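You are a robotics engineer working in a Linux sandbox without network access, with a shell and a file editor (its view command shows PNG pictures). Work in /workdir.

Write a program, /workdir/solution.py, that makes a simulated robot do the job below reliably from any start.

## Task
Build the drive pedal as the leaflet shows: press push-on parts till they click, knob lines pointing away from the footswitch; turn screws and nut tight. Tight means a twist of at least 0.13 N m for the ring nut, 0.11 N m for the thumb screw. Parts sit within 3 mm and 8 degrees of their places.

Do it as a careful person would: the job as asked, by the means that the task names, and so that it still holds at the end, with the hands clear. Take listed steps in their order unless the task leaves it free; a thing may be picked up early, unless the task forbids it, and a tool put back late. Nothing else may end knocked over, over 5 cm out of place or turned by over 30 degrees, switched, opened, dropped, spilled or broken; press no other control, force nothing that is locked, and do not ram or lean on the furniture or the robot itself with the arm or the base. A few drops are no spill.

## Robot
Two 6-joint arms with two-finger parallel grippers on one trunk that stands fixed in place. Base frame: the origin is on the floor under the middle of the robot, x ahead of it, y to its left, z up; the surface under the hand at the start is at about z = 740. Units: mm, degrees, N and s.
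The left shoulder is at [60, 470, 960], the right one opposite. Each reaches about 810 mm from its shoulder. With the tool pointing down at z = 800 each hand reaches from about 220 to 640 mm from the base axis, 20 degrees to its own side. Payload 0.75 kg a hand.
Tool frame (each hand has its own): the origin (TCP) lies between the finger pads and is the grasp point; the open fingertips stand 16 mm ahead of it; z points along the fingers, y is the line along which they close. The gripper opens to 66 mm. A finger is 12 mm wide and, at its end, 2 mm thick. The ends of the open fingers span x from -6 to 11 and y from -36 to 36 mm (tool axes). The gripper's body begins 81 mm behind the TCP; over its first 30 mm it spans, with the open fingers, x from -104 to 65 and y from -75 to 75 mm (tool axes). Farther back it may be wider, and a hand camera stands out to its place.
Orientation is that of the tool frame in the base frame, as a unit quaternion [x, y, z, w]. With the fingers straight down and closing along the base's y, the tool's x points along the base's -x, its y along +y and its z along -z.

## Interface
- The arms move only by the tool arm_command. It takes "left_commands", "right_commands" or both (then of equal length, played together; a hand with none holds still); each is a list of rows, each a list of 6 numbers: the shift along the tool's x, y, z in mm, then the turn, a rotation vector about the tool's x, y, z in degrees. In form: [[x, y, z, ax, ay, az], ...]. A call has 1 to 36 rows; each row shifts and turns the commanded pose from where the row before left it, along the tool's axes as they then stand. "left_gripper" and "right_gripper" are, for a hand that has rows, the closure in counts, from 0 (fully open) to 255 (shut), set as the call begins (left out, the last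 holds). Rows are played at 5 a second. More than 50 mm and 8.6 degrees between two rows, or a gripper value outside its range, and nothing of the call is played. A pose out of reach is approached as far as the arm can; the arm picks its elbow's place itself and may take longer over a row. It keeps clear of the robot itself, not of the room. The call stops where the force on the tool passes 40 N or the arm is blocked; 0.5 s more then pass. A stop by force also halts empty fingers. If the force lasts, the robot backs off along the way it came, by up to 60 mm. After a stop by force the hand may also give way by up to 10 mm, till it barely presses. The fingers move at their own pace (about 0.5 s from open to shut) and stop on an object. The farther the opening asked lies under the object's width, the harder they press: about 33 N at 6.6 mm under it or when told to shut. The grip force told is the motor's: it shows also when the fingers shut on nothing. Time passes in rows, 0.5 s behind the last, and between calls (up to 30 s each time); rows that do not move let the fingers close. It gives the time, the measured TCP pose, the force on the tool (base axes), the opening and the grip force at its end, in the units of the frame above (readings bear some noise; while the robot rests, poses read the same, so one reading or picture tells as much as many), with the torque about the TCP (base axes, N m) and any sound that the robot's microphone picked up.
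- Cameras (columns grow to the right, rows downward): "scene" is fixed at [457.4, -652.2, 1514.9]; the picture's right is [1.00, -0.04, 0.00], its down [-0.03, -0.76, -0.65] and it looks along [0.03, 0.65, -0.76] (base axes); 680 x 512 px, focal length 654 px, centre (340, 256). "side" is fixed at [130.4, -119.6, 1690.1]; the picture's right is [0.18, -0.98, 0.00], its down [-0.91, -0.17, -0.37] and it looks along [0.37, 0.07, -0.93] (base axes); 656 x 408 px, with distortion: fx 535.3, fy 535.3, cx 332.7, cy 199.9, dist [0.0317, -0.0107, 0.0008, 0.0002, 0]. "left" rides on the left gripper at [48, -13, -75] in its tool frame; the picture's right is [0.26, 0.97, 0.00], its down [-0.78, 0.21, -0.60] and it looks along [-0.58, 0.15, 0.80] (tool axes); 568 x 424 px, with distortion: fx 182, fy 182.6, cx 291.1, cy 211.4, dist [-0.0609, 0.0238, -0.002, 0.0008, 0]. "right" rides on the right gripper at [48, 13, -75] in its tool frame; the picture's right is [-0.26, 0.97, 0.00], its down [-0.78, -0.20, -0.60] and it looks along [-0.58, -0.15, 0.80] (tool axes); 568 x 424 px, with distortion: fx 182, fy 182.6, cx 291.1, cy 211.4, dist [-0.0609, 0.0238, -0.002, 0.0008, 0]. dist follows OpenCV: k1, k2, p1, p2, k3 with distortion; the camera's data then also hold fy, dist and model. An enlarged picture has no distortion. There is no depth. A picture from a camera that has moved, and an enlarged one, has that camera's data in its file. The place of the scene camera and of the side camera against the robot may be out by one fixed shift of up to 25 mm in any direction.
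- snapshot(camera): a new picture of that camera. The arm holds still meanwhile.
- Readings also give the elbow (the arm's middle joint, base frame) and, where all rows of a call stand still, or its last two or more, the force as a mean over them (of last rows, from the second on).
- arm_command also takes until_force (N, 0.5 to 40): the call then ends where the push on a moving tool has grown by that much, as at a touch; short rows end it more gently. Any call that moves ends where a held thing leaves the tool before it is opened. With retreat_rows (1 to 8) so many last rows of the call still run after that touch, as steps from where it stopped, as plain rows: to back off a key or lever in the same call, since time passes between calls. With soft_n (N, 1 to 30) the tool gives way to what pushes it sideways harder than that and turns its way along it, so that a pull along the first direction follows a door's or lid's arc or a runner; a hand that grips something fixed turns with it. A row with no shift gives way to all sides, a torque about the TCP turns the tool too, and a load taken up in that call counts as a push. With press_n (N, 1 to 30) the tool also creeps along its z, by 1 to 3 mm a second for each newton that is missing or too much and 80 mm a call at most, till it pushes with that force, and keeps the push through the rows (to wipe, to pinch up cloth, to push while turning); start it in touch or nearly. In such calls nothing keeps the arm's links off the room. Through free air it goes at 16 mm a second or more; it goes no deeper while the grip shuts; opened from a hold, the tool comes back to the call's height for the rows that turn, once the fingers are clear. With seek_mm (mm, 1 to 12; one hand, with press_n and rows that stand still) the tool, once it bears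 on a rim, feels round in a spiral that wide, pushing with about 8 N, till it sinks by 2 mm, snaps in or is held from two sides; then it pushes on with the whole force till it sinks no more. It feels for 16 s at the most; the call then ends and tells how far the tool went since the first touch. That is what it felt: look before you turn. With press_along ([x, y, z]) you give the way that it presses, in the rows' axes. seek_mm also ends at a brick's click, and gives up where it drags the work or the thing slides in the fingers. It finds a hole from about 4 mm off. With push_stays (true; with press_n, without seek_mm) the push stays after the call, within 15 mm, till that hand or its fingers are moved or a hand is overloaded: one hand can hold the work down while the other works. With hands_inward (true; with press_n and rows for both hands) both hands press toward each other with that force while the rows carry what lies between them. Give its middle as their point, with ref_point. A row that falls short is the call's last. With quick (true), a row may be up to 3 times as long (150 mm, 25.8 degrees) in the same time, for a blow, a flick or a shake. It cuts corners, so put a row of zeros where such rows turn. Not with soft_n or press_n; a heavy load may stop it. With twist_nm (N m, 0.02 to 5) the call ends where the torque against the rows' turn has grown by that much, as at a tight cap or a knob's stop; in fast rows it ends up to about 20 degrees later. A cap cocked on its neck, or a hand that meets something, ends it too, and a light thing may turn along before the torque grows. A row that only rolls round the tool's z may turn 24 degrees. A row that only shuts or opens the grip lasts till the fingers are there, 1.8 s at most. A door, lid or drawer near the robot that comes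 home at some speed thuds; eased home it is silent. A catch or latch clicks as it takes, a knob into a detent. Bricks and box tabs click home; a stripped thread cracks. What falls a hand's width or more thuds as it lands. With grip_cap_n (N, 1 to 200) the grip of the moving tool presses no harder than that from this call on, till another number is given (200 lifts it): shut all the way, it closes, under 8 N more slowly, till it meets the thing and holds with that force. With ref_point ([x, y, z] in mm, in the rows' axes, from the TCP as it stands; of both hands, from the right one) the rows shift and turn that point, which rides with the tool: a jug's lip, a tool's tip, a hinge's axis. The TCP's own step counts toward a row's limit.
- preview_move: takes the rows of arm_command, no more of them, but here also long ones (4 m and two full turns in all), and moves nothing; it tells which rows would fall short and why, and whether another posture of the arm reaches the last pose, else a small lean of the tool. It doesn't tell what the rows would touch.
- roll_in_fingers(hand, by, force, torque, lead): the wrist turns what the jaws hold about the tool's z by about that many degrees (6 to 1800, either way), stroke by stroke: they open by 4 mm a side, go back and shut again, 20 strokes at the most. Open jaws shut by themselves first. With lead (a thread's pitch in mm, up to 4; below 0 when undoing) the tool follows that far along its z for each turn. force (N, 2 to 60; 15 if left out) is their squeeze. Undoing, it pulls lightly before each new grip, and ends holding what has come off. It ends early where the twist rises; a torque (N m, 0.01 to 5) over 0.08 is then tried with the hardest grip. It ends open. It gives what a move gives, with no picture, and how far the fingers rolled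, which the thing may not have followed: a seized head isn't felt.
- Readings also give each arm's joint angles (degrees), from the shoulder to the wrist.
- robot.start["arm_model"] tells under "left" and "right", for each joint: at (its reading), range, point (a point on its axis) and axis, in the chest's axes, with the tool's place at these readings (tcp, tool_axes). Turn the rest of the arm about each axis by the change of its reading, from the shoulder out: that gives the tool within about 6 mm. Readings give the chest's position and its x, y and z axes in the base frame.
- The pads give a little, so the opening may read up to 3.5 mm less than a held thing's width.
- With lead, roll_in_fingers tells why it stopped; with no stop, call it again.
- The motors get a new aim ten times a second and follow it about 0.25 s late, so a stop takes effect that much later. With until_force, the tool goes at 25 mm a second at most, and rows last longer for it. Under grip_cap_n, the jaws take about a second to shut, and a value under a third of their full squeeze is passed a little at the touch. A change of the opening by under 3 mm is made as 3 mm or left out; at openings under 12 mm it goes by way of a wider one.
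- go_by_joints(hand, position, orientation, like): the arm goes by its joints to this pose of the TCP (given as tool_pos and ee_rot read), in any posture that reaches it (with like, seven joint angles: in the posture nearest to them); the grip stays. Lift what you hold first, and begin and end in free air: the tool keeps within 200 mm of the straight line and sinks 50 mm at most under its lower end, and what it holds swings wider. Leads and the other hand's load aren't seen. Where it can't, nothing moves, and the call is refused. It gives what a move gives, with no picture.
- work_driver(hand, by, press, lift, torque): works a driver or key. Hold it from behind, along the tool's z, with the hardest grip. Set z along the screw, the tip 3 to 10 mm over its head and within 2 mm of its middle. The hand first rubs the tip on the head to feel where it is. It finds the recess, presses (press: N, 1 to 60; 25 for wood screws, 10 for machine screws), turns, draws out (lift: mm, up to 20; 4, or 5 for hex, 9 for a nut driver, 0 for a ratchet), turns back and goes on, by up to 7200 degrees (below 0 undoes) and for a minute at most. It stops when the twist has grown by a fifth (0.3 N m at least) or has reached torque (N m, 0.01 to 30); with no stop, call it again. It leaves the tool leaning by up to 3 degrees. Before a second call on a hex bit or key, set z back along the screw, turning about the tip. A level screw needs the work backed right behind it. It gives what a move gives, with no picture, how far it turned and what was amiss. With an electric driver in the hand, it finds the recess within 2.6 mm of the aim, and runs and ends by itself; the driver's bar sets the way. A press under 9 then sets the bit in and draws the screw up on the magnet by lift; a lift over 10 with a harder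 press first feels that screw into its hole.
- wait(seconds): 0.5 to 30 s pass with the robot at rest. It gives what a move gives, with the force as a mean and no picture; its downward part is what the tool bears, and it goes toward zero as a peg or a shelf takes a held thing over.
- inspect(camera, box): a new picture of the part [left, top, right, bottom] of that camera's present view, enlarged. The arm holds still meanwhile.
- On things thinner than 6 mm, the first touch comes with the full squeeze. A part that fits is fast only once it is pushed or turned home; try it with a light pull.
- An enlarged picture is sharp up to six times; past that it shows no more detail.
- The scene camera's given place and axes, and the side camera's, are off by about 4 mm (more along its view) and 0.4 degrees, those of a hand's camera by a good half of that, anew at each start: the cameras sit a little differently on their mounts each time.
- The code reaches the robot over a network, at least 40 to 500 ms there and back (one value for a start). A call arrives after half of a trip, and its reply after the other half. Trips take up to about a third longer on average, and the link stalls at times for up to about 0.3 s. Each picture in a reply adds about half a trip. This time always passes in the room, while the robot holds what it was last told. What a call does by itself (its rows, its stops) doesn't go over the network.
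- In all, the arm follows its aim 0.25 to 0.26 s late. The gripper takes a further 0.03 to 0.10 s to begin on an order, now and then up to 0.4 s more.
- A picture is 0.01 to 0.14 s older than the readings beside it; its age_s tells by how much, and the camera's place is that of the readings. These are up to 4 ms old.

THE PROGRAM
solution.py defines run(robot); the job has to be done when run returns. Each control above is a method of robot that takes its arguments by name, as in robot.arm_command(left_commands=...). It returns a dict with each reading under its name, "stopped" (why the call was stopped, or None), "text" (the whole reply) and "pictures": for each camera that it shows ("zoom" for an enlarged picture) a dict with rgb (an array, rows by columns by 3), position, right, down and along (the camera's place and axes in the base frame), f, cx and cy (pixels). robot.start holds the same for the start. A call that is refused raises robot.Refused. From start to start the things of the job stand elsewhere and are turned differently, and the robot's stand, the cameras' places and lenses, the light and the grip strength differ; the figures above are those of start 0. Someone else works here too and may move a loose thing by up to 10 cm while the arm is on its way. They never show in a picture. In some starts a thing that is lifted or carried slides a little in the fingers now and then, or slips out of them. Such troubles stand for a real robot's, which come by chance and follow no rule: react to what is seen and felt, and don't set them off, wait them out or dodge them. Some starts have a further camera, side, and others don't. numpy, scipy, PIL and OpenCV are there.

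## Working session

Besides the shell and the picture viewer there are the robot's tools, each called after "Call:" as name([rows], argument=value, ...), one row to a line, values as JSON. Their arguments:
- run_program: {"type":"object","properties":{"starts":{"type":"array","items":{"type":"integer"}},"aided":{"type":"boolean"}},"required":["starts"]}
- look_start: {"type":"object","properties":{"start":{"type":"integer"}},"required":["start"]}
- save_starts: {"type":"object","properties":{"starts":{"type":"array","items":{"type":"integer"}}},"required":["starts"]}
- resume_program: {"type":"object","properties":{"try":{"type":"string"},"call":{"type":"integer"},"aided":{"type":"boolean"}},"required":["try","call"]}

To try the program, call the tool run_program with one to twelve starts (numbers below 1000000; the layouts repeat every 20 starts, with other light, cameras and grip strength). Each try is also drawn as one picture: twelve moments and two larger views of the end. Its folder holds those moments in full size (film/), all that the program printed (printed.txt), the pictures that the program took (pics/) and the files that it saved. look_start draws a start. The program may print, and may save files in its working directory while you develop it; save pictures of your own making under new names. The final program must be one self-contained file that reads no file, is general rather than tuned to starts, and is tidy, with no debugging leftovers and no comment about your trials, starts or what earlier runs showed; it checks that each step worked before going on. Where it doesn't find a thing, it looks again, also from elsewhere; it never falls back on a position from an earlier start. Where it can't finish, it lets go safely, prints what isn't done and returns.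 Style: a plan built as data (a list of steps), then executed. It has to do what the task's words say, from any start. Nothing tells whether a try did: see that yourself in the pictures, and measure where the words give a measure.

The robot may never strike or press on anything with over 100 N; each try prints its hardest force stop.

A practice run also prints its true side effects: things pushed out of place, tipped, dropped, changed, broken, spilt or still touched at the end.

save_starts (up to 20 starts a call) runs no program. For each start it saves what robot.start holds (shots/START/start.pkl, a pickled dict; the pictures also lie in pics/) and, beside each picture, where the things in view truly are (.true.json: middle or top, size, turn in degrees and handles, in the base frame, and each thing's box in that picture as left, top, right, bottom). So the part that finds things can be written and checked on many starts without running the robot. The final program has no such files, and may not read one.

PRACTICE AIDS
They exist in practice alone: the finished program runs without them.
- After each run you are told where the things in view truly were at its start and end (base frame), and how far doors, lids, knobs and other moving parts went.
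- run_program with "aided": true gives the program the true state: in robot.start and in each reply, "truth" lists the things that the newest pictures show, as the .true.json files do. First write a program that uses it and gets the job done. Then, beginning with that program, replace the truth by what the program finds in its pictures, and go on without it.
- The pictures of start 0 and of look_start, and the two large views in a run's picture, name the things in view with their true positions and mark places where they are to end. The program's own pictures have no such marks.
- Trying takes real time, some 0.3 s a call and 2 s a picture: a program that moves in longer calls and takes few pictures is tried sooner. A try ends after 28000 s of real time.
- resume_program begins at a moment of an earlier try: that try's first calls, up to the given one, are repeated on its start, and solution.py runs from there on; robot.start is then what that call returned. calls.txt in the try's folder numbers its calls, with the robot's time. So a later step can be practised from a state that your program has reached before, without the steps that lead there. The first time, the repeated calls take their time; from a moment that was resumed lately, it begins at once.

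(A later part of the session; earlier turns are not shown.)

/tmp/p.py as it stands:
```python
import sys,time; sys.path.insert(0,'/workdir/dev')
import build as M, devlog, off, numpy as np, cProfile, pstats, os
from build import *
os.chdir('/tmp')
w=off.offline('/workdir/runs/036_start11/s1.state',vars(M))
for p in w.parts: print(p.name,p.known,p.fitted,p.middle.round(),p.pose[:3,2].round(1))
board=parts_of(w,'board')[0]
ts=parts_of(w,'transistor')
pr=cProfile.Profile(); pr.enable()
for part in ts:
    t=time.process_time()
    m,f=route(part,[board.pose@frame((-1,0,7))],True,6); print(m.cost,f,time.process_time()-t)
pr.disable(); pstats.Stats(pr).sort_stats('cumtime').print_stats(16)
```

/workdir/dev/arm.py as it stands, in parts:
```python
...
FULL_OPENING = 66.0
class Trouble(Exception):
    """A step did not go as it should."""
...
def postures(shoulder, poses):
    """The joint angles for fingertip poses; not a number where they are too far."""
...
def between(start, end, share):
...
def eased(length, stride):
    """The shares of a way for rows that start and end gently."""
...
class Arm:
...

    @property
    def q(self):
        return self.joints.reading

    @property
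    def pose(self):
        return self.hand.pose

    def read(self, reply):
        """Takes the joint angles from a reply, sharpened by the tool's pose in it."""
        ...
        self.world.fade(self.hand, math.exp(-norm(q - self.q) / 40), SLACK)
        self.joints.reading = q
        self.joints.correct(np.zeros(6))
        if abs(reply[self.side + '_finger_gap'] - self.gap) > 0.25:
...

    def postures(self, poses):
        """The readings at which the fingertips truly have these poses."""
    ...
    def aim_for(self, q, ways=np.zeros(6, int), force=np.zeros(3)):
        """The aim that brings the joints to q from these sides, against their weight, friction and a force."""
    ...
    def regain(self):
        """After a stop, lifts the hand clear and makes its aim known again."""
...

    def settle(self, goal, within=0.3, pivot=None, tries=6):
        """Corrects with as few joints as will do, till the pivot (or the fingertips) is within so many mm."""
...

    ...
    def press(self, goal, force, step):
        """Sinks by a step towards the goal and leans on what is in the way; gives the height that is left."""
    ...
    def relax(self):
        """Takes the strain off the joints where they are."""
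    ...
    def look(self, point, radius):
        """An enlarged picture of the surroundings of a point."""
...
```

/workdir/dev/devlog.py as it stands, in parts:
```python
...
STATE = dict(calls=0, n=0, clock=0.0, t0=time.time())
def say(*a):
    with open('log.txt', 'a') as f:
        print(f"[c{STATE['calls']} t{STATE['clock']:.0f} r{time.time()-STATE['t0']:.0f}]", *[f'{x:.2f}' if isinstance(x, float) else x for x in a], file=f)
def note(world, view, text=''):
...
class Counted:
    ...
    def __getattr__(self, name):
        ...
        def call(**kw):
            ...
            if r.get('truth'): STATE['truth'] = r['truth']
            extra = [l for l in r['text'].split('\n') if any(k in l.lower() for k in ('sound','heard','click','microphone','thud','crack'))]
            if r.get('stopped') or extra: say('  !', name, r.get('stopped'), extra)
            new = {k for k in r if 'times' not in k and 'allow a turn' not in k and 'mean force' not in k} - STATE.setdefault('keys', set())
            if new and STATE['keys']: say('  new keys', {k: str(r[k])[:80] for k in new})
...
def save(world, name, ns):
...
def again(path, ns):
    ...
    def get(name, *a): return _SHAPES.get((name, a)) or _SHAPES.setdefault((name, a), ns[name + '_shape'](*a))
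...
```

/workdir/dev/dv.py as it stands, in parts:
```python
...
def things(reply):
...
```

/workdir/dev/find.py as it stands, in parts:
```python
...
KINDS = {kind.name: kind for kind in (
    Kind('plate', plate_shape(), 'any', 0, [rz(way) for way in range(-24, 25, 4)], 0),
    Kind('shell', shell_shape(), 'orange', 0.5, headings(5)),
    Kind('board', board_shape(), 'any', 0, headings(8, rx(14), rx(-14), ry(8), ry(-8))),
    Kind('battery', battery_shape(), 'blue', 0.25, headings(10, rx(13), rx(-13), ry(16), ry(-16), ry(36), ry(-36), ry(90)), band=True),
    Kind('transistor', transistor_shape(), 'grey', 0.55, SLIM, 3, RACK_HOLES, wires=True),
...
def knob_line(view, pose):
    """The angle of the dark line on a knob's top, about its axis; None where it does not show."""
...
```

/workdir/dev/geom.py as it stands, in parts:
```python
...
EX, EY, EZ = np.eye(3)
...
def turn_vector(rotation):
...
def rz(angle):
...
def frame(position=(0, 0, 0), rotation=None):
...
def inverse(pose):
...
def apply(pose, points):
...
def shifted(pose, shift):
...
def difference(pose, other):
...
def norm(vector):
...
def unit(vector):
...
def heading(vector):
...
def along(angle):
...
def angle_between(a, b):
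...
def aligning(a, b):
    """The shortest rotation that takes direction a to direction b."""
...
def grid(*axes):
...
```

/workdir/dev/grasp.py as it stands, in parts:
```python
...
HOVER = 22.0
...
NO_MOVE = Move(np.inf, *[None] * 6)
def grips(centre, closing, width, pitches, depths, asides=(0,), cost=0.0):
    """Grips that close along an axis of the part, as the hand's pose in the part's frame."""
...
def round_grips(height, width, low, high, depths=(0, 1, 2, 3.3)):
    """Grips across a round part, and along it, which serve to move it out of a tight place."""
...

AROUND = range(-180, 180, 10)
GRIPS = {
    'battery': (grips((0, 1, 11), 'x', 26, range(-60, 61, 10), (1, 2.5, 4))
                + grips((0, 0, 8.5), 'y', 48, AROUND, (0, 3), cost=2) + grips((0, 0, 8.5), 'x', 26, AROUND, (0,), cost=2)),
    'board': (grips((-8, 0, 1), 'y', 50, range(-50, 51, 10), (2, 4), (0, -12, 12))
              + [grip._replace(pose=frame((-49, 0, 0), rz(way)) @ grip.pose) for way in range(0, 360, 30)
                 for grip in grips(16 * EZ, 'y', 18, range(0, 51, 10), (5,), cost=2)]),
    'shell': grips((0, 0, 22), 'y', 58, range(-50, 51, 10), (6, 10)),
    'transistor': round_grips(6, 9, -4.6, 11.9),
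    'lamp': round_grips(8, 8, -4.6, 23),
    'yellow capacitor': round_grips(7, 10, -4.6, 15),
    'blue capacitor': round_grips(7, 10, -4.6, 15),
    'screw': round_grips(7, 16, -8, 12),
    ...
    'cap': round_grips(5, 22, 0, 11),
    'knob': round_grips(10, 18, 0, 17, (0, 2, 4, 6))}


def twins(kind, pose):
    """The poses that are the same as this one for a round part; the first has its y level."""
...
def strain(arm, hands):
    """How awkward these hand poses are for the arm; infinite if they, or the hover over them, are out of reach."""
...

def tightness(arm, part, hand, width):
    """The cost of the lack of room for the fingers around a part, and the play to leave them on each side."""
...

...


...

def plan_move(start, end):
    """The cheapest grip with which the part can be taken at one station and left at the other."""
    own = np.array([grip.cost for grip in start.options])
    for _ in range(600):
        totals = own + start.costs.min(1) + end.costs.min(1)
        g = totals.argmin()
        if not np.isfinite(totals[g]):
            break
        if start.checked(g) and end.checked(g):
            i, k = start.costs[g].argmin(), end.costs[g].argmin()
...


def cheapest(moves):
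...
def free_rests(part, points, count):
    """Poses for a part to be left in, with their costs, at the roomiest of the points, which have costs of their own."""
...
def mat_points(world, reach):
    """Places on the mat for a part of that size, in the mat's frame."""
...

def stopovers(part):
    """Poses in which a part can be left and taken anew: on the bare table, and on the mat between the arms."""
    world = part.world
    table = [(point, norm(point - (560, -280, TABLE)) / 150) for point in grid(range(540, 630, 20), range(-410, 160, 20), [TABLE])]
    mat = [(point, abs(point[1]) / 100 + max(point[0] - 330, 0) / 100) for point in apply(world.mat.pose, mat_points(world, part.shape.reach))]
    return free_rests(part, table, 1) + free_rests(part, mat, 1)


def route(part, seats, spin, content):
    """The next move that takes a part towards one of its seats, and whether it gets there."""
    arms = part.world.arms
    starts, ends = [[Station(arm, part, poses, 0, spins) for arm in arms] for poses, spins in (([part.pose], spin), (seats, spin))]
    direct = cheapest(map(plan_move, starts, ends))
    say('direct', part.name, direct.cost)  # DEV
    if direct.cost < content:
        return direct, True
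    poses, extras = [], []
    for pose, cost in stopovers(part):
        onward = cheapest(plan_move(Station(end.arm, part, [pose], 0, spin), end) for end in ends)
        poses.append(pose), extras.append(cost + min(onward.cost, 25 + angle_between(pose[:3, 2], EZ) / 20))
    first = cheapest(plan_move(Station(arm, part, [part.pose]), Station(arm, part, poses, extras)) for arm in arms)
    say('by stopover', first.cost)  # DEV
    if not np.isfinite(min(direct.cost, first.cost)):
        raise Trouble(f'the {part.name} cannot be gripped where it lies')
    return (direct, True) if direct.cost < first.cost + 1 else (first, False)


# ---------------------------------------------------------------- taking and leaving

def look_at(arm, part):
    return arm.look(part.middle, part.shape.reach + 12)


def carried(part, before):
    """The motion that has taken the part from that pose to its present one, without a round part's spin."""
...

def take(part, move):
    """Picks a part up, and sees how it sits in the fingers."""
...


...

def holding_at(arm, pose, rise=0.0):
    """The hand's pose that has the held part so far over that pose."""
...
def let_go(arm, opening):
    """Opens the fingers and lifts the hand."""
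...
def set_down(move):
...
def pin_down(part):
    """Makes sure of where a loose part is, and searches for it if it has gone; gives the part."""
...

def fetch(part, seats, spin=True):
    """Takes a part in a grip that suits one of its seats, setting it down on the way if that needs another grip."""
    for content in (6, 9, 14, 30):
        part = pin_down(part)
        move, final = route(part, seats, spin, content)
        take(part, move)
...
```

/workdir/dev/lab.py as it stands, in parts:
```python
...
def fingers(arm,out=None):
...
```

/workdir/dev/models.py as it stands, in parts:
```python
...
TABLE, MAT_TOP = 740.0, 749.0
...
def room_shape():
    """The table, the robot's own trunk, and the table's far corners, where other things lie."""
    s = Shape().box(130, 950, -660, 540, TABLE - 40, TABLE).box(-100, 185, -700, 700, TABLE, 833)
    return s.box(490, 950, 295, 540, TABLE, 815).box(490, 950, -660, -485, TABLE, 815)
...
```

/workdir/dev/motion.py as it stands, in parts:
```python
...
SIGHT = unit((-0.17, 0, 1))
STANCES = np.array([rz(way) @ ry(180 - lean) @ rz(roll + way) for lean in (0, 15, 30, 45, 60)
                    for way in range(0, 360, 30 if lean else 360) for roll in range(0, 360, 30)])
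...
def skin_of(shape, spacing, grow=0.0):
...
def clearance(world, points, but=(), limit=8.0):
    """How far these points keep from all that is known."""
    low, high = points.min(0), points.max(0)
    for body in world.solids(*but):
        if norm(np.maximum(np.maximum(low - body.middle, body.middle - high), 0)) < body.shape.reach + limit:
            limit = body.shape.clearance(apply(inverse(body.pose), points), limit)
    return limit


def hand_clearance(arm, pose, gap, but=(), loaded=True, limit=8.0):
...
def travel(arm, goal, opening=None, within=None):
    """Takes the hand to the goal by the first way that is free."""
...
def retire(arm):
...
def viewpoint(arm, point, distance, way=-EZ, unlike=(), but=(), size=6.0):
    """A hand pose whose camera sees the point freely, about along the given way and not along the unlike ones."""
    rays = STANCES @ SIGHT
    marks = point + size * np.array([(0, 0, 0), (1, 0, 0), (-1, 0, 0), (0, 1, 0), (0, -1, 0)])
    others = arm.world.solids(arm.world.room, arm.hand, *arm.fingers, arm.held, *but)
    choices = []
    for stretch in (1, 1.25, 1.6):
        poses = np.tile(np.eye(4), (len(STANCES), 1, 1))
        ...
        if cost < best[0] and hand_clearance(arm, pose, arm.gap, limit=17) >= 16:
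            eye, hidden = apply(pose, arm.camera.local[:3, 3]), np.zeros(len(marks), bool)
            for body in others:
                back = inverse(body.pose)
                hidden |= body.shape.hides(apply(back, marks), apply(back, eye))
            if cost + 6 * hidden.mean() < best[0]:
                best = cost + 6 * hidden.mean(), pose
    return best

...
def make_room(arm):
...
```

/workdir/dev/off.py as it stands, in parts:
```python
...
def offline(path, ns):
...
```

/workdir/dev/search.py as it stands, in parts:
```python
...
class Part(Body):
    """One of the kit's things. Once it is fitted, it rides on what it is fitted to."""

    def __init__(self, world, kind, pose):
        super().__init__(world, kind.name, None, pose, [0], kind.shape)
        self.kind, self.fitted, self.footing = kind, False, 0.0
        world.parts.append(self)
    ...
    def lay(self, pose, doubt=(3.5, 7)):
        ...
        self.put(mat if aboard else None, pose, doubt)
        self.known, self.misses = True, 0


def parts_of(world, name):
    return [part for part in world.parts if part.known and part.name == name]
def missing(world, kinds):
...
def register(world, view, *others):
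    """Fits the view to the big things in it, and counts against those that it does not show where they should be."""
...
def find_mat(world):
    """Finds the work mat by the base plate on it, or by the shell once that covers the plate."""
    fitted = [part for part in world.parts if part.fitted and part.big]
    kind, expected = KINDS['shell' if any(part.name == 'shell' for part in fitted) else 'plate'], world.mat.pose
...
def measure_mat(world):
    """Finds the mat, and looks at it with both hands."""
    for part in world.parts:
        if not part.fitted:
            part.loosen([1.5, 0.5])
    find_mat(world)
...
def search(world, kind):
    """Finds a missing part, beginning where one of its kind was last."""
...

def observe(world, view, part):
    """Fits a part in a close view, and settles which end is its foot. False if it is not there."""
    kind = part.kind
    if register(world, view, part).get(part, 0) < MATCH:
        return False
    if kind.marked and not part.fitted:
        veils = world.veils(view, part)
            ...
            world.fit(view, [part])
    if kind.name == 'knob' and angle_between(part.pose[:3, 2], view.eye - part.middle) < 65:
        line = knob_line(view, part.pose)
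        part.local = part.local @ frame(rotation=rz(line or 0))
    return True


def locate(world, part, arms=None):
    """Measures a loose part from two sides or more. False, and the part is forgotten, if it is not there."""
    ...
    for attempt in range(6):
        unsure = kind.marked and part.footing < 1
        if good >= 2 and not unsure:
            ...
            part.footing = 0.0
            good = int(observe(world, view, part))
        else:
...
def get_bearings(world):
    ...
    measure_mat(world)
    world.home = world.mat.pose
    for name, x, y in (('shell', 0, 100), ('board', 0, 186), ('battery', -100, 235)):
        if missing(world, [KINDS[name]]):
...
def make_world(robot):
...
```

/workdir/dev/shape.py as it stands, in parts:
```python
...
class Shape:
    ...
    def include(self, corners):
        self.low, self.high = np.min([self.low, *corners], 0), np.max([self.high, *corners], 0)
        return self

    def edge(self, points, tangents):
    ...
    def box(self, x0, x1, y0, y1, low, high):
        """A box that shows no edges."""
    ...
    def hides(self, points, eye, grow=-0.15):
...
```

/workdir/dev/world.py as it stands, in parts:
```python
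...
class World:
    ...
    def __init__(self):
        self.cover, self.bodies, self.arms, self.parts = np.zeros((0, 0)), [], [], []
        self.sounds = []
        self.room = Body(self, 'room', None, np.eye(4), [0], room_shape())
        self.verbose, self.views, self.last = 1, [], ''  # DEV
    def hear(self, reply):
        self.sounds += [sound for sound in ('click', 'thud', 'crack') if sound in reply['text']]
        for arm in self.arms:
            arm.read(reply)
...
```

```bash
cd /workdir; python3 - <<'E'
import re
def sub(path, old, new, count=1):
    s=open(path).read()
    assert s.count(old)>=1, (path, old)
    open(path,'w').write(s.replace(old,new,count))
# sounds
sub('dev/world.py', """        self.sounds += [sound for sound in ('click', 'thud', 'crack') if sound in reply['text']]
""", """        self.snaps += 'snap' in reply.get('heard', '') or 'click' in reply.get('heard', '')
""")
sub('dev/world.py', "        self.sounds = []\n", "        self.snaps = 0\n")
sub('dev/models.py', "box(-100, 185, -700, 700, TABLE, 833)", "box(-100, 197, -700, 700, TABLE, 848)")
# force and torque readings
sub('dev/arm.py', """        self.joints.reading = q
""", """        self.joints.reading, self.force = q, norm(reply[self.side + '_wrist_force'])
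        self.twist = np.dot(reply[self.side + '_moment'], pose[:3, 2])
""")
sub('dev/arm.py', "def settle(self, goal, within=0.3, pivot=None, tries=6):", "def settle(self, goal, within=0.3, pivot=None, tries=4):")
# clearance: cheaper
sub('dev/motion.py', """    for body in world.solids(*but):
        if norm(np.maximum(np.maximum(low - body.middle, body.middle - high), 0)) < body.shape.reach + limit:
            limit = body.shape.clearance(apply(inverse(body.pose), points), limit)
    return limit
""", """    bodies = world.solids(*but)
    middles = np.array([body.middle for body in bodies])
    for body, gap in zip(bodies, np.linalg.norm(np.maximum(np.maximum(low - middles, middles - high), 0), axis=1)):
        if gap < body.shape.reach + limit and limit > -1:
            limit = body.shape.clearance(apply(inverse(body.pose), points), limit)
    return limit


def hidden_share(arm, hand, point, size, but):
    \"\"\"How much of the surroundings of a point the things hide from the camera of a hand at this pose.\"\"\"
    marks = point + size * np.array([(0, 0, 0), (1, 0, 0), (-1, 0, 0), (0, 1, 0), (0, -1, 0)])
    eye, hidden = apply(hand, arm.camera.local[:3, 3]), np.zeros(len(marks), bool)
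    for body in arm.world.solids(arm.world.room, arm.hand, *arm.fingers, arm.held, *but):
        if norm(body.middle - point) < body.shape.reach + norm(eye - point):
            back = inverse(body.pose)
            hidden |= body.shape.hides(apply(back, marks), apply(back, eye))
    return hidden.mean()
""")
sub('dev/motion.py', """    rays = STANCES @ SIGHT
    marks = point + size * np.array([(0, 0, 0), (1, 0, 0), (-1, 0, 0), (0, 1, 0), (0, -1, 0)])
    others = arm.world.solids(arm.world.room, arm.hand, *arm.fingers, arm.held, *but)
    choices = []
""", """    rays, choices = STANCES @ SIGHT, []
""")
sub('dev/motion.py', """            eye, hidden = apply(pose, arm.camera.local[:3, 3]), np.zeros(len(marks), bool)
            for body in others:
                back = inverse(body.pose)
                hidden |= body.shape.hides(apply(back, marks), apply(back, eye))
            if cost + 6 * hidden.mean() < best[0]:
                best = cost + 6 * hidden.mean(), pose
""", """            best = min(best, (cost + 6 * hidden_share(arm, pose, point, size, but), pose), key=lambda choice: choice[0])
""")
sub('dev/shape.py', """    @property
    def middle(self):
        return (self.low + self.high) / 2

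    @property
    def reach(self):
        return norm(self.high - self.low) / 2

""", "")
sub('dev/shape.py', """np.max([self.high, *corners], 0)
        return self""", """np.max([self.high, *corners], 0)
        self.middle, self.reach = (self.low + self.high) / 2, norm(self.high - self.low) / 2
        return self""")
# grips
s=open('dev/grasp.py').read()
a=s.index("def tightness("); b=s.index("def plan_move(")
s=s[:a]+'''def tightness(arm, part, pose, grip):
    """The cost of the lack of room for the fingers and of a free view, and the play to leave the fingers on each side."""
    def room(play, rise):
        return hand_clearance(arm, shifted(pose @ grip.pose, rise * EZ), min(grip.width + 2 * play, FULL_OPENING), [part], False, 2.0)

    closed = room(0, 0)
    for play in (3.5, 2.5, 1.7) if closed > 0.3 else ():
        least = min(closed, *[room(play, rise) for rise in (0, 4, 10, 20)])
        if least > min(closed - 0.01, 1.0) or play < 2 and least > -0.2:
            hidden = hidden_share(arm, shifted(pose @ grip.pose, 4 * EZ), apply(pose, grip.pose[:3, 3]) + 6 * EZ, 5, [part])
            return 1.5 * max(1.2 - least, 0) + 0.5 * (3.5 - play) + 3 * hidden, play
    return np.inf, 0


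class Station:
    """What it costs an arm to have each grip on a part at one of some poses. The fingers' room is worked out as needed."""

    def __init__(self, arm, part, poses, extras=0.0, options=None):
        self.arm, self.part, self.plays = arm, part, {}
        self.options = options or GRIPS[part.name]
        self.poses = np.vstack([[pose] if options else twins(part.kind, pose) for pose in poses])
        hands = self.poses[None] @ np.array([grip.pose for grip in self.options])[:, None]
        widths = np.array([grip.width for grip in self.options])[:, None]
        tips = hands[..., 2, 3] - 5 * np.abs(hands[..., 2, 0]) - (widths / 2 + 1.3) * np.abs(hands[..., 2, 1])
        floors = np.where(self.poses[:, 2, 3] + (self.poses[:, 2, :3] @ skin_of(part.shape, 6).T).min(1) > MAT_TOP - 2, MAT_TOP, TABLE)
        usable = (hands[..., 2, 2] < -0.45) & (np.abs(hands[..., 2, 1]) < 0.6) & (tips > floors - 0.3)
        self.costs = np.full(usable.shape, np.inf)
        self.costs[usable] = strain(arm, hands[usable])
        self.costs += np.repeat(np.broadcast_to(extras, len(poses)), len(self.poses) // len(poses))

    def checked(self, g):
        """Whether the room for the cheapest use of this grip had been counted in; now it is."""
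        k = self.costs[g].argmin()
        if (g, k) in self.plays:
            return True
        extra, self.plays[g, k] = tightness(self.arm, self.part, self.poses[k], self.options[g])
        self.costs[g, k] += extra
        return False


'''+s[b:]
s=s.replace('''def plan_move(start, end):
    """The cheapest grip with which the part can be taken at one station and left at the other."""
    own = np.array([grip.cost for grip in start.options])
    for _ in range(600):
        totals = own + start.costs.min(1) + end.costs.min(1)
        g = totals.argmin()
        if not np.isfinite(totals[g]):
            break
        if start.checked(g) and end.checked(g):''','''def plan_move(start, end, limit=np.inf):
    """The cheapest grip with which the part can be taken at one station and left at the other."""
    own = np.array([grip.cost for grip in start.options])
    for _ in range(900):
        totals = own + start.costs.min(1) + end.costs.min(1)
        g = totals.argmin()
        if not totals[g] < limit:
            break
        if start.checked(g) and end.checked(g):''')
s=s.replace('''    'knob': round_grips(10, 18, 0, 17, (0, 2, 4, 6))}
''','''    'knob': round_grips(10, 18, 0, 17, (0, 2, 4, 6))}
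KEYED_GRIPS = {'knob': all_round(grips(10 * EZ, 'y', 18, range(0, 41, 10), (0, 3)), 15)}
''')
s=s.replace('''AROUND = range(-180, 180, 10)
''','''def all_round(options, step, centre=(0, 0, 0)):
    """These grips from all sides of an upright axis."""
    return [grip._replace(pose=frame(centre, rz(way)) @ grip.pose) for way in range(0, 360, step) for grip in options]


AROUND = range(-180, 180, 10)
''')
s=s.replace('''              + [grip._replace(pose=frame((-49, 0, 0), rz(way)) @ grip.pose) for way in range(0, 360, 30)
                 for grip in grips(16 * EZ, 'y', 18, range(0, 51, 10), (5,), cost=2)]),''','''              + all_round(grips(16 * EZ, 'y', 18, range(0, 51, 10), (5,), cost=2), 30, (-49, 0, 0))),''')
a=s.index("def stopovers("); b=s.index("# ---------------------------------------------------------------- taking and leaving")
s=s[:a]+'''def stopovers(part):
    """Poses in which a part can be left and taken anew: behind the mat, on it, and in front of it between the arms."""
    world = part.world
    behind = [(point, norm(point - (560, -280, TABLE)) / 150) for point in grid(range(540, 630, 20), range(-410, 160, 20), [TABLE])]
    on = [(point, abs(point[1]) / 100 + max(point[0] - 330, 0) / 100) for point in apply(world.mat.pose, mat_points(world, part.shape.reach))]
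    ahead = [(point, abs(point[1]) / 100 + 1) for point in grid(range(230, 300, 10), range(-120, 121, 20), [TABLE])]
    return [rest for points in (behind, on, ahead) for rest in free_rests(part, points, 1)]


def route(part, seat, content):
    """The next move that takes a part towards its seat, and whether it gets there."""
    arms, options = part.world.arms, KEYED_GRIPS.get(part.name)
    ends = [Station(arm, part, [seat], 0, options) for arm in arms]

    def onward(pose, limit):
        return cheapest(plan_move(Station(end.arm, part, [pose], 0, options), end, limit) for end in ends)

    direct = onward(part.pose, np.inf)
    say('direct', part.name, direct.cost)  # DEV
    if direct.cost < content:
        return direct, True
    poses, extras = [], []
    for pose, cost in stopovers(part):
        hopeless = 20 + angle_between(pose[:3, 2], EZ) / 20 + norm(pose[:3, 3] - seat[:3, 3]) / 100
        poses.append(pose), extras.append(cost + min(onward(pose, min([*extras, 12]) + 3 - cost).cost, hopeless))
    first = cheapest(plan_move(Station(arm, part, [part.pose]), Station(arm, part, poses, extras)) for arm in arms if poses)
    say('by stopover', first.cost)  # DEV
    if not np.isfinite(min(direct.cost, first.cost)):
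        raise Trouble(f'the {part.name} cannot be gripped where it lies')
    return (direct, True) if direct.cost < first.cost + 1 else (first, False)


'''+s[b:]
open('dev/grasp.py','w').write(s)
E
sed -i 's/route(part,\[board.pose@frame((-1,0,7))\],True,6)/route(part,board.pose@frame((-1,0,7)),6)/' /tmp/p.py; sed -i '/^for p in w.parts/d' /tmp/p.py; python3 /tmp/p.py 2>&1 | cut -c1-150 | grep -v '^$' | head -14
```

```text
6.191868682776455 False 10.446311821
11.074790495046136 False 4.867144541
4.452881253690936 False 4.560287025999999
         2810186 function calls (2585995 primitive calls) in 19.880 seconds
   Ordered by: cumulative time
   List reduced from 190 to 16 due to restriction <16>
   ncalls  tottime  percall  cumtime  percall filename:lineno(function)
        3    0.002    0.001   19.880    6.627 /workdir/dev/grasp.py:171(route)
      114    0.001    0.000   18.215    0.160 /workdir/dev/grasp.py:120(cheapest)
      228    0.036    0.000   16.805    0.074 /workdir/dev/grasp.py:106(plan_move)
     5786    0.035    0.000   16.324    0.003 /workdir/dev/grasp.py:96(checked)
     4809    0.025    0.000   16.286    0.003 /workdir/dev/grasp.py:66(tightness)
     8613    0.073    0.000   15.971    0.002 /workdir/dev/grasp.py:68(room)
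     8613    0.035    0.000   15.824    0.002 /workdir/dev/motion.py:59(hand_clearance)
```

```bash
cd /workdir; python3 - <<'E'
def sub(path, old, new, count=1):
    s=open(path).read()
    assert s.count(old)>=1, (path, old)
    open(path,'w').write(s.replace(old,new,count))
sub('dev/grasp.py', "grips(10 * EZ, 'y', 18, range(0, 41, 10), (0, 3)), 15)", "grips(10 * EZ, 'y', 18, (0, 10, 20), (0, 3)), 15)")
s=open('dev/grasp.py').read()
a=s.index("def take(part, move):"); b=s.index("def holding_at(")
s=s[:a]+'''def reach_for(arm, goal, opening):
    """Lowers the open hand to a grip from right over it."""
    arm.go(shifted(goal, min(arm.pose[2, 3] - goal[2, 3], HOVER) * EZ), 7, within=1.3)
    arm.go(goal, 7, within=0.9)
    say('at grip', difference(arm.pose, goal))  # DEV
    if norm(arm.pose[:3, 3] - goal[:3, 3]) > 3:
        let_go(arm, opening)
        raise Trouble('the fingers met something')


def take(part, move):
    """Picks a part up, and sees how it sits in the fingers."""
    arm, grip, before = move.arm, move.grip, part.pose
    opening = grip.width + 2 * move.first_play
    say('take', part.name, arm.side, 'cost', move.cost, 'z', grip.pose[:3, 2], (move.start @ grip.pose)[:3, 2], grip.pose[:3, 3], part.middle)  # DEV
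    make_room(arm)
    travel(arm, shifted(move.start @ grip.pose, HOVER * EZ), opening)
    part.loosen([0.3, 0.6])
    if observe(arm.world, look_at(arm, part), part) is False or angle_between(before[:3, 2], part.pose[:3, 2]) > 15:
        raise Trouble(f'the {part.name} is not where it was')
    start = carried(part, before) @ move.start
    reach_for(arm, start @ grip.pose, opening)
    local = inverse(arm.pose) @ start
    gap = arm.grip(0)
    say('gap', gap, grip.width)  # DEV
    if not grip.width - 4 < gap < grip.width + 2:
        let_go(arm, opening)
        raise Trouble(f'the fingers did not get the {part.name}')
    square = aligning(local[:3, :3] @ grip.pose[:3, 1], EY)
    inner = apply(local, grip.pose[:3, 3])
    part.attach(arm.hand, frame(inner * (1, 0, 1), square) @ shifted(local, -inner), [0.7, 0.15, 0.5, 0.7, 3, 0.7])
    arm.held, arm.move, part.seat = part, move._replace(start=start), None
    arm.go(shifted(arm.pose, HOVER * EZ), 7)
    check_hold(arm)


def check_hold(arm):
    """Measures the held part again, unless something hides it."""
    part, world = arm.held, arm.world
    view, before = look_at(arm, part), part.local
    for doubt in ([0.2, 0.05, 0.2, 0.2, 0.7, 0.2], [2.5, 0.5, 2, 2, 12, 2]):
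        part.loosen(doubt)
        if register(world, view, part).get(part, 1) >= MATCH and arm.gap > arm.move.grip.width - 4:
            read_line(view, part)
            say('in hand', difference(part.local, before))  # DEV
            return
    raise Trouble(f'the {part.name} has slipped')


'''+s[b:]
s=s.replace('''def fetch(part, seats, spin=True):
    """Takes a part in a grip that suits one of its seats, setting it down on the way if that needs another grip."""
    for content in (6, 9, 14, 30):
        part = pin_down(part)
        move, final = route(part, seats, spin, content)''','''def fetch(part, seat):
    """Takes a part in a grip that suits its seat, setting it down on the way if that needs another grip."""
    for content in (7, 10, 14, 30):
        part = pin_down(part)
        move, final = route(part, seat, content)''')
open('dev/grasp.py','w').write(s)

sub('dev/search.py', '''    """Fits a part in a close view, and settles which end is its foot. False if it is not there."""
    kind = part.kind
    if register(world, view, part).get(part, 0) < MATCH:
        return False
    if kind.marked and not part.fitted:''', '''    """Fits a part in a close view, and settles which end is its foot. False if it is not there, None if it is hidden."""
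    kind, share = part.kind, register(world, view, part).get(part)
    if share is None or share < MATCH:
        return None if share is None else False
    if kind.marked and not part.seat:''')
sub('dev/search.py', '''    if kind.name == 'knob' and angle_between(part.pose[:3, 2], view.eye - part.middle) < 65:
        line = knob_line(view, part.pose)
        part.local = part.local @ frame(rotation=rz(line or 0))
    return True
''', '''    read_line(view, part)
    return True
''')
sub('dev/search.py', '''def observe(world, view, part):''', '''def read_line(view, part):
    """Turns a knob's pose so that its x runs along the line on its top, if the view shows that."""
    if part.name == 'knob' and angle_between(part.pose[:3, 2], view.eye - part.middle) < 65:
        line = knob_line(view, part.pose)
        say('line', line)  # DEV
        part.local = part.local @ frame(rotation=rz(line or 0))


def observe(world, view, part):''')
sub('dev/search.py', '''    """One of the kit's things. Once it is fitted, it rides on what it is fitted to."""''', '''    """One of the kit's things. Once it is in its seat, it rides on what bears that; it is fast when it is home."""''')
sub('dev/search.py', "self.kind, self.fitted, self.footing = kind, False, 0.0", "self.kind, self.footing = kind, 0.0")
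sub('dev/search.py', "        self.known, self.misses = True, 0\n\n\ndef parts_of", "        self.known, self.misses, self.seat, self.fast = True, 0, None, False\n\n\ndef parts_of")
sub('dev/search.py', "if part.fitted and part.big]", "if part.seat and part.big]")
sub('dev/search.py', "        if not part.fitted:\n            part.loosen([1.5, 0.5])", "        if not part.seat:\n            part.loosen([1.5, 0.5])")
sub('dev/search.py', "unsure = kind.marked and part.footing < 1", "unsure = kind.marked and part.footing < 1 and not part.seat")
sub('dev/search.py', "good = int(observe(world, view, part))", "good = int(bool(observe(world, view, part)))")
sub('dev/search.py', """    world.home = world.mat.pose
""", """    world.home = world.mat.pose
""")
E
cat > dev/mat.py <<'E'
from grasp import *  # DEV
import devlog  # DEV


# ---------------------------------------------------------------- bringing the work mat within reach, and back

PULLING_GRIPS = {'right': grips((-70, -39.5, 3), 'x', 20, range(-25, 26, 5), (0.7,))
                 + grips((-108.5, 0, 2.6), 'y', 30, range(-15, 16, 5), (0.7,), cost=2)}
PUSHING_GRIPS = {'left': grips((-45, 178, 4), 'x', 8, range(-35, 36, 5), (1,)) + grips((-45, 186, 4), 'y', 34, range(-35, 36, 5), (1,)),
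                 'right': grips((15, -226, 8), 'x', 26, range(-25, 26, 5), (1,)) + grips((85, -245, 7), 'x', 26, range(-25, 26, 5), (1,))}


def near_place(world):
    """Where the right hand reaches all of the pedal, on the line along which the mat follows its handle without turning."""
    places = [world.home @ frame(length * along(-143)) for length in range(0, 300, 5)]
    return min(places, key=lambda place: abs(norm(place[:2, 3] - SHOULDERS['right'][:2]) - 435))


def in_the_way(world, part):
    """Whether a part is not wholly on the mat, and lies where the mat is to pass."""
    mat, skin = world.mat, apply(part.pose, skin_of(part.shape, 3))
    half, here, there = mat.shape.high[:2], mat.pose[:2, 3], near_place(world)[:2, 3]
    if skin[:, 2].min() > MAT_TOP - 2.5 and (np.abs(apply(inverse(mat.pose), part.middle)[:2]) < half - 5).all():
        return False
    passed = np.abs(skin[:, :2] - np.linspace(here, there, 20)[:, None]) < half + np.linspace(0, 35, 20)[:, None, None]
    return bool(passed[1:].all(2).any())


def park(part):
    """Puts a part on the mat, if possible upright, where it will be easy to take later. False if no grip serves."""
    world, moves = part.world, []
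    places = mat_points(world, part.shape.reach)
    later = (np.linalg.norm(apply(near_place(world), places) - SHOULDERS['right'], axis=1) - 560).clip(0) / 30
    for arm in world.arms:
        points = apply(world.mat.pose, places)
        now = (np.linalg.norm((points - arm.shoulder)[:, :2], axis=1) - 540).clip(0) / 25
        rests = free_rests(part, list(zip(points, now + later)), 2)
        extras = [cost + angle_between(pose[:3, 2], EZ) / 20 + abs(heading(pose[:3, 0])) / 90 * (not part.kind.round) for pose, cost in rests]
        if rests:
            moves.append(plan_move(Station(arm, part, [part.pose]), Station(arm, part, [pose for pose, _ in rests], extras)))
    move = cheapest(moves)
    if move is not NO_MOVE:
        take(part, move)
        set_down(move)
    return move is not NO_MOVE


def clear_the_way(world):
    left = []
    for _ in range(16):
        for kind in missing(world, KINDS.values()):
            search(world, kind)
        blocking = [part for part in world.parts if part.known and part not in left and in_the_way(world, part)]
        if not blocking:
            return
        part = pin_down(blocking[0])
        if in_the_way(world, part) and not park(part):
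            left.append(part)
    raise Trouble('the way of the mat is not clear')


def drag(ends):
    """Draws what the hands grip over the table. Each force is raised till it slides, and then follows its hand's lag."""
    starts = {arm: arm.pose for arm in ends}
    states = {arm: (3.0 / len(ends), arm.pose[:3, 3], arm.pose[:3, 3]) for arm in ends}
    whole = np.mean([(end - starts[arm])[:3, 3] * (1, 1, 0) for arm, end in ends.items()], axis=0)
    for _ in range(40):
        lacks, aims = {arm: (end - arm.pose)[:3, 3] * (1, 1, 0) for arm, end in ends.items()}, {}
        most = max(lack @ unit(whole) for lack in lacks.values())
        if most < 3:
            return
        for arm, end in ends.items():
            (force, goal, last), here, ahead = states[arm], arm.pose[:3, 3], lacks[arm] @ unit(whole)
            way, moved = unit(lacks[arm] + 12 * unit(whole)), norm((here - last)[:2])
            say('drag', arm.side, lacks[arm], here[2] - end[2, 3], force, devlog.force(arm))  # DEV
            waiting = most - ahead > 8 or ahead < 2
            force = max(force + np.clip(0.4 * (goal - here) @ way, -2, 2) + min(0.3 + 0.2 * ahead, 1.5) * (moved < 1.5 and not waiting), 0)
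            if force > 20:
                raise Trouble('the mat does not slide')
            step = max(min(0.7 * most, 4 * moved + 0.5, 36) - (most - ahead), 0)
            states[arm] = force, here + step * way, here
            rotation = between(end, starts[arm], np.clip(2 * (ahead - step) / norm(whole), 0, 1))[:3, :3]
            before, after = arm.postures([frame((*(here + reach * way)[:2], end[2, 3]), rotation) for reach in (step - 1, step)])
            # Outwards, the allowance for the joints' friction would press the mat onto the table.
            aim = arm.aim_for(after, np.sign(after - before).astype(int) * (whole @ (arm.shoulder - here) > 0), force * way)
            aims[arm] = [arm.aim + (aim - arm.aim) * share for share in eased(np.clip(most, 10, 36), 10)] + [aim]
        play(aims)
    raise Trouble('the mat does not slide')


def tow(world, goal, handles):
    """Grips blocks on the mat and slides it to the goal by them."""
    mat, moves = world.mat, []
    for arm in world.arms:
        retire(arm)
        if arm.side in handles:
            moves.append(plan_move(*[Station(arm, mat, [pose], options=handles[arm.side]) for pose in (mat.pose, goal)]))
    if any(move is NO_MOVE for move in moves):
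        raise Trouble('the mat cannot be gripped')
    gripped = {}
    try:
        for move in moves:
            arm, opening = move.arm, move.grip.width + 2 * move.first_play
            travel(arm, shifted(mat.pose @ move.grip.pose, HOVER * EZ), opening)
            register(world, arm.look(apply(mat.pose, move.grip.pose[:3, 3]), 45))
            reach_for(arm, mat.pose @ move.grip.pose, opening)
            gripped[arm] = arm.pose, opening
            if abs(arm.grip(0) - move.grip.width + 1) > 3:
                raise Trouble('the fingers did not get the mat')
        mat.misses = 9
        drag({arm: goal @ inverse(mat.pose) @ arm.pose for arm in gripped})
    finally:
        for arm, (start, _) in gripped.items():
            mat.local = shifted(mat.local, (arm.pose - start)[:3, 3] * (1, 1, 0) / len(gripped))
            arm.relax()
        for arm, (_, opening) in gripped.items():
            let_go(arm, opening)
    measure_mat(world)
    say('mat', difference(mat.pose, goal))  # DEV


def bring_mat_near(world):
    if norm(difference(world.mat.pose, near_place(world))[:2]) > 30:
        clear_the_way(world)
        tow(world, near_place(world), PULLING_GRIPS)


def put_mat_back(world):
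    for limit in (8, 15, 30):
        error = difference(world.mat.pose, world.home)
        if norm(error[:2]) + 2 * abs(error[5]) < limit:
            return
        tow(world, world.home, PUSHING_GRIPS)
E
cat > dev/build.py <<'E'
from mat import *  # DEV


# ---------------------------------------------------------------- fitting the parts

Seat = collections.namedtuple('Seat', 'name base place entries fixing')
PROBES = [np.zeros(3)] * 2 + [0.6 * along(angle) for angle in (0, 120, 240)] + [1.1 * along(angle) for angle in (60, 180, 300)]


def occupant(world, seat):
    return next((part for part in world.parts if part.known and part.seat == seat), None)


def base_of(world, seat):
    return world.plate if seat.base == 'plate' else parts_of(world, seat.base)[0]


def seat_pose(world, seat):
    return base_of(world, seat).pose @ frame(seat.place)


def misfit(part, seat):
    """By how much a part is beside its seat and over it, and by how many degrees it is turned from it."""
    local = inverse(seat_pose(part.world, seat)) @ part.pose
    spins = part.kind.round and part.name not in KEYED_GRIPS
    return norm(local[:2, 3]), local[2, 3], angle_between(local[:3, 2], EZ) if spins else norm(turn_vector(local[:3, :3]))


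def line_up(arm, base, place, rise):
    """Brings the held part to rest so far over its place on the base, as seen from close by."""
    foot = apply(arm.held.local, (0, 0, min(arm.held.shape.low[2], 0)))
    for within in (0.45, 0.55, 0.7):
        arm.go(holding_at(arm, base.pose @ place, rise), 5, within=within, pivot=foot)
        check_hold(arm)
        say('lined up', difference(arm.held.pose, shifted(base.pose @ place, rise * EZ)))  # DEV
        if norm((apply(arm.pose, foot) - apply(holding_at(arm, base.pose @ place, rise), foot)) * (1, 1, 0.4)) < within + 0.1:
            return


def shaken(arm):
    """Allows for what a push may have shifted."""
    arm.hand.loosen([0.3, 0.08])
    arm.world.mat.loosen([0.8, 0.8, 0, 0, 0, 0.2])
    arm.world.plate.loosen([0.4, 0.4, 0, 0, 0, 0.2])


def enter(arm, base, place, entry):
    """Gets the held part past a rim at that height over its place, feeling around for the way in if it lands on the rim."""
    for probe in PROBES:
        line_up(arm, base, shifted(place, probe), entry + 1.5)
        goal = holding_at(arm, base.pose @ shifted(place, probe))
        for force, step in ((0, 3), (2, 1.5)):
            height = arm.press(goal, force, step)
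            say('enter', entry, height, difference(arm.pose, goal), devlog.force(arm))  # DEV
        if height < entry - 1.3:
            return
        arm.relax()
        arm.go(shifted(arm.pose, 2 * EZ), 3)
        shaken(arm)
    raise Trouble(f'the {arm.held.name} does not go in')


def sink(arm, goal, force=3):
    """Lowers the hand till it is at the goal or gets no further; gives the height that is left."""
    height = arm.pose[2, 3] - goal[2, 3]
    while True:
        last, height = height, arm.press(goal, force, 4)
        say('sink', force, height, difference(arm.pose, goal), devlog.force(arm))  # DEV
        if height < 0.5 or last - height < 1:
            return height


def push_home(arm, goal):
    """Pushes ever harder; true as soon as it clicks."""
    snaps = arm.world.snaps
    with contextlib.suppress(Trouble):
        for force in range(4, 31, 3):
            height = arm.press(shifted(goal, -EZ), force, 2) - 1
            say('push', force, height, difference(arm.pose, goal), devlog.force(arm))  # DEV
            if arm.world.snaps > snaps or arm.force > 33 or height < -2.5:
                break
    return arm.world.snaps > snaps


def insert(world, seat):
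    """Fetches a part, and leaves it in its seat."""
    loose = [part for part in world.parts if part.name == seat.name and not part.seat]
    part, move = fetch(max(loose, key=lambda part: 3 * part.known + part.pose[2, 2]), seat_pose(world, seat))
    arm, base = move.arm, base_of(world, seat)
    place = frame(seat.place, rz(heading((inverse(base.pose) @ move.end)[:3, 0])))
    travel(arm, holding_at(arm, base.pose @ place, seat.entries[0] + 13))
    check_hold(arm)
    for entry in seat.entries:
        enter(arm, base, place, entry)
    goal, fast = holding_at(arm, base.pose @ place), False
    try:
        sink(arm, goal)
        fast = seat.fixing is None or seat.fixing == 'click' and push_home(arm, goal)
    finally:
        arm.relax()
        arm.held = None
        part.put(base, part.pose, [1, 2])
        part.seat, part.fast = seat, fast
        say('down', misfit(part, seat))  # DEV
        let_go(arm, move.grip.width + 2 * move.last_play)
        shaken(arm)
    return arm


def press_top(part):
    """Presses on a part with shut fingers till it clicks."""
    world, top = part.world, part.shape.high[2]
    options = all_round(grips(top * EZ, 'y', 0, (0, 10, 20), (0,)), 30)
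    stations = [Station(arm, part, [part.pose], options=options) for arm in world.arms]
    move = cheapest(map(plan_move, stations, stations))
    if move is NO_MOVE:
        raise Trouble(f'the {part.name} cannot be pressed')
    arm = move.arm
    make_room(arm)
    travel(arm, shifted(part.pose @ move.grip.pose, HOVER * EZ), 0)
    observe(world, look_at(arm, part), part)
    arm.go(shifted(part.pose @ move.grip.pose, 2 * EZ), 7, within=0.9)
    part.fast = push_home(arm, shifted(part.pose @ move.grip.pose, -misfit(part, part.seat)[1] * EZ))
    arm.relax()
    let_go(arm, 30)
    shaken(arm)


def confirm(part, arm=None):
    """Makes sure by sight that a part is in its seat; if not, it counts as loose again."""
    world, seat, fast = part.world, part.seat, part.fast

    def placed(height):
        beside, over, turned = misfit(part, seat)
        say('confirm', part.name, beside, over, turned, part.fast)  # DEV
        return beside < 1.8 and -2.5 < over < height and turned < (5 if fast else 15)

    height = 2 if fast else seat.entries[-1]
    if arm and observe(world, look_at(arm, part), part) and placed(height):
        return
    if not (locate(world, part) and placed(height)):
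        part.seat, part.fast = None, False
        raise Trouble(f'the {part.name} is not in its place')
    part.put(base_of(world, seat), part.pose, [0.3, 1])
    part.seat, part.fast = seat, fast


def fit_part(world, seat):
    arm = None if occupant(world, seat) else insert(world, seat)
    part = occupant(world, seat)
    confirm(part, arm)
    if not part.fast:
        {'click': press_top}[seat.fixing](part)
        if not part.fast:
            raise Trouble(f'the {part.name} is not home')
        confirm(part)


SEATS = [Seat('battery', 'plate', (-63, 0, 7), (13, 4.5), None),
         Seat('board', 'plate', (15, 0, 13), (8,), None),
         *[Seat('transistor', 'board', (-1, y, 7), (4.6,), 'click') for y in (0, 18, -18)],
         Seat('lamp', 'board', (-26, 0, 7), (4.6,), 'click'),
         Seat('yellow capacitor', 'board', (-26, -18, 7), (4.6,), 'click'),
         Seat('blue capacitor', 'board', (-26, 18, 7), (4.6,), 'click'),
         Seat('shell', 'plate', (0, 0, 7), (23, 15), None)]


# ---------------------------------------------------------------- carrying out the plan

def put_aside(arm):
    """Leaves the held part at a free place, or else where it was taken from."""
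    part, move = arm.held, arm.move
    options = [move.grip._replace(pose=inverse(part.local))]
    rests = [(twin, cost) for pose, cost in (*stopovers(part), (move.start, 5)) for twin in twins(part.kind, pose)]
    station = Station(arm, part, *zip(*rests), options=options)
    found = plan_move(station, station)
    move = move._replace(end=move.start) if found is NO_MOVE else found
    travel(arm, holding_at(arm, move.end, HOVER))
    arm.go(holding_at(arm, move.end, 1.5), 5)
    let_go(arm, move.grip.width + 2 * move.last_play)


def recover(world):
    """Frees the hands after a step went wrong, and makes sure of the mat."""
    for arm in world.arms:
        if arm.held and arm.gap < arm.move.grip.width / 2:
            arm.held.lay(shifted(arm.held.pose, (MAT_TOP + 5 - arm.held.middle[2]) * EZ))
            arm.held.known, arm.held = False, None
        elif arm.held:
            put_aside(arm)
        if arm.astray:
            arm.regain()
        retire(arm)
        arm.grip(FULL_OPENING)
    if world.mat.misses >= 2:
        measure_mat(world)


def carry_out(world, action, *details):
    for attempt in range(6):
        try:
            if attempt:
                recover(world)
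            return action(world, *details)
        except (Trouble, world.arms[0].robot.Refused) as trouble:
            say('TROUBLE', trouble)  # DEV
            devlog.trouble()  # DEV
            if attempt == 5:
                raise
E
cat >> dev/devlog.py <<'E'
def trouble():
    STATE['troubles'] = STATE.get('troubles', 0) + 1
    if STATE['troubles'] >= STATE.get('patience', 99): raise SystemExit('dev: too many troubles')
E
python3 - <<'E'
s=open('/workdir/dev/devlog.py').read()
s=s.replace("""r{time.time()-STATE['t0']:.0f}]""","""r{time.time()-STATE['t0']:.0f} u{time.process_time():.0f}]""")
s=s.replace("""            extra = [l for l in r['text'].split('\\n') if any(k in l.lower() for k in ('sound','heard','click','microphone','thud','crack'))]
            if r.get('stopped') or extra: say('  !', name, r.get('stopped'), extra)""","""            if r.get('stopped') or r.get('heard'): say('  !', name, r.get('stopped'), r.get('heard'))""")
open('/workdir/dev/devlog.py','w').write(s)
E
cat > solution.py <<'E'
import sys, os; sys.path.insert(0,'/workdir/dev')
import build as M, devlog
from build import *
def run(robot):
    devlog.STATE.update(limit=2400, patience=4)
    short=os.getcwd().endswith(('start22','start23'))
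    w=make_world(devlog.Counted(robot))
    carry_out(w,get_bearings); devlog.save(w,'found',vars(M))
    carry_out(w,bring_mat_near); devlog.save(w,'near',vars(M))
    for k,seat in enumerate(SEATS):
        if short and k not in (1,8): continue
        say('STEP',k,seat.name)
        carry_out(w,fit_part,seat)
        devlog.save(w,f's{k}',vars(M))
E
cd dev; python3 -c "
import build as M, off
from build import *
w=off.offline('/workdir/runs/036_start11/s1.state',vars(M))
print(near_place(w)[:3,3], w.home[:3,3])
import os; os.chdir('/tmp')
for p in w.parts: p.seat=None
for arm in w.arms:
    m=plan_move(*[Station(arm,w.mat,[p],options=PUSHING_GRIPS[arm.side]) for p in (w.mat.pose,w.home)]); print(m.cost,m.grip)
"; python3 -m pyflakes *.py 2>/dev/null | grep -v 'import' | head
```

```text
[ 381.69 -173.91  748.97] [533.21 -59.27 748.99]
0.0404559266954702 Grip(pose=array([[ -0.  ,  -1.  ,  -0.  , -45.  ],
       [ -1.  ,   0.  ,  -0.09, 177.91],
       [  0.09,   0.  ,  -1.  ,   3.  ],
       [  0.  ,   0.  ,   0.  ,   1.  ]]), width=8, cost=0.0)
1.724704357045711 Grip(pose=array([[  -0.  ,    1.  ,    0.  ,   85.  ],
       [   0.98,    0.  ,    0.17, -244.83],
       [   0.17,    0.  ,   -0.98,    6.02],
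       [   0.  ,    0.  ,    0.  ,    1.  ]]), width=26, cost=0.0)
```

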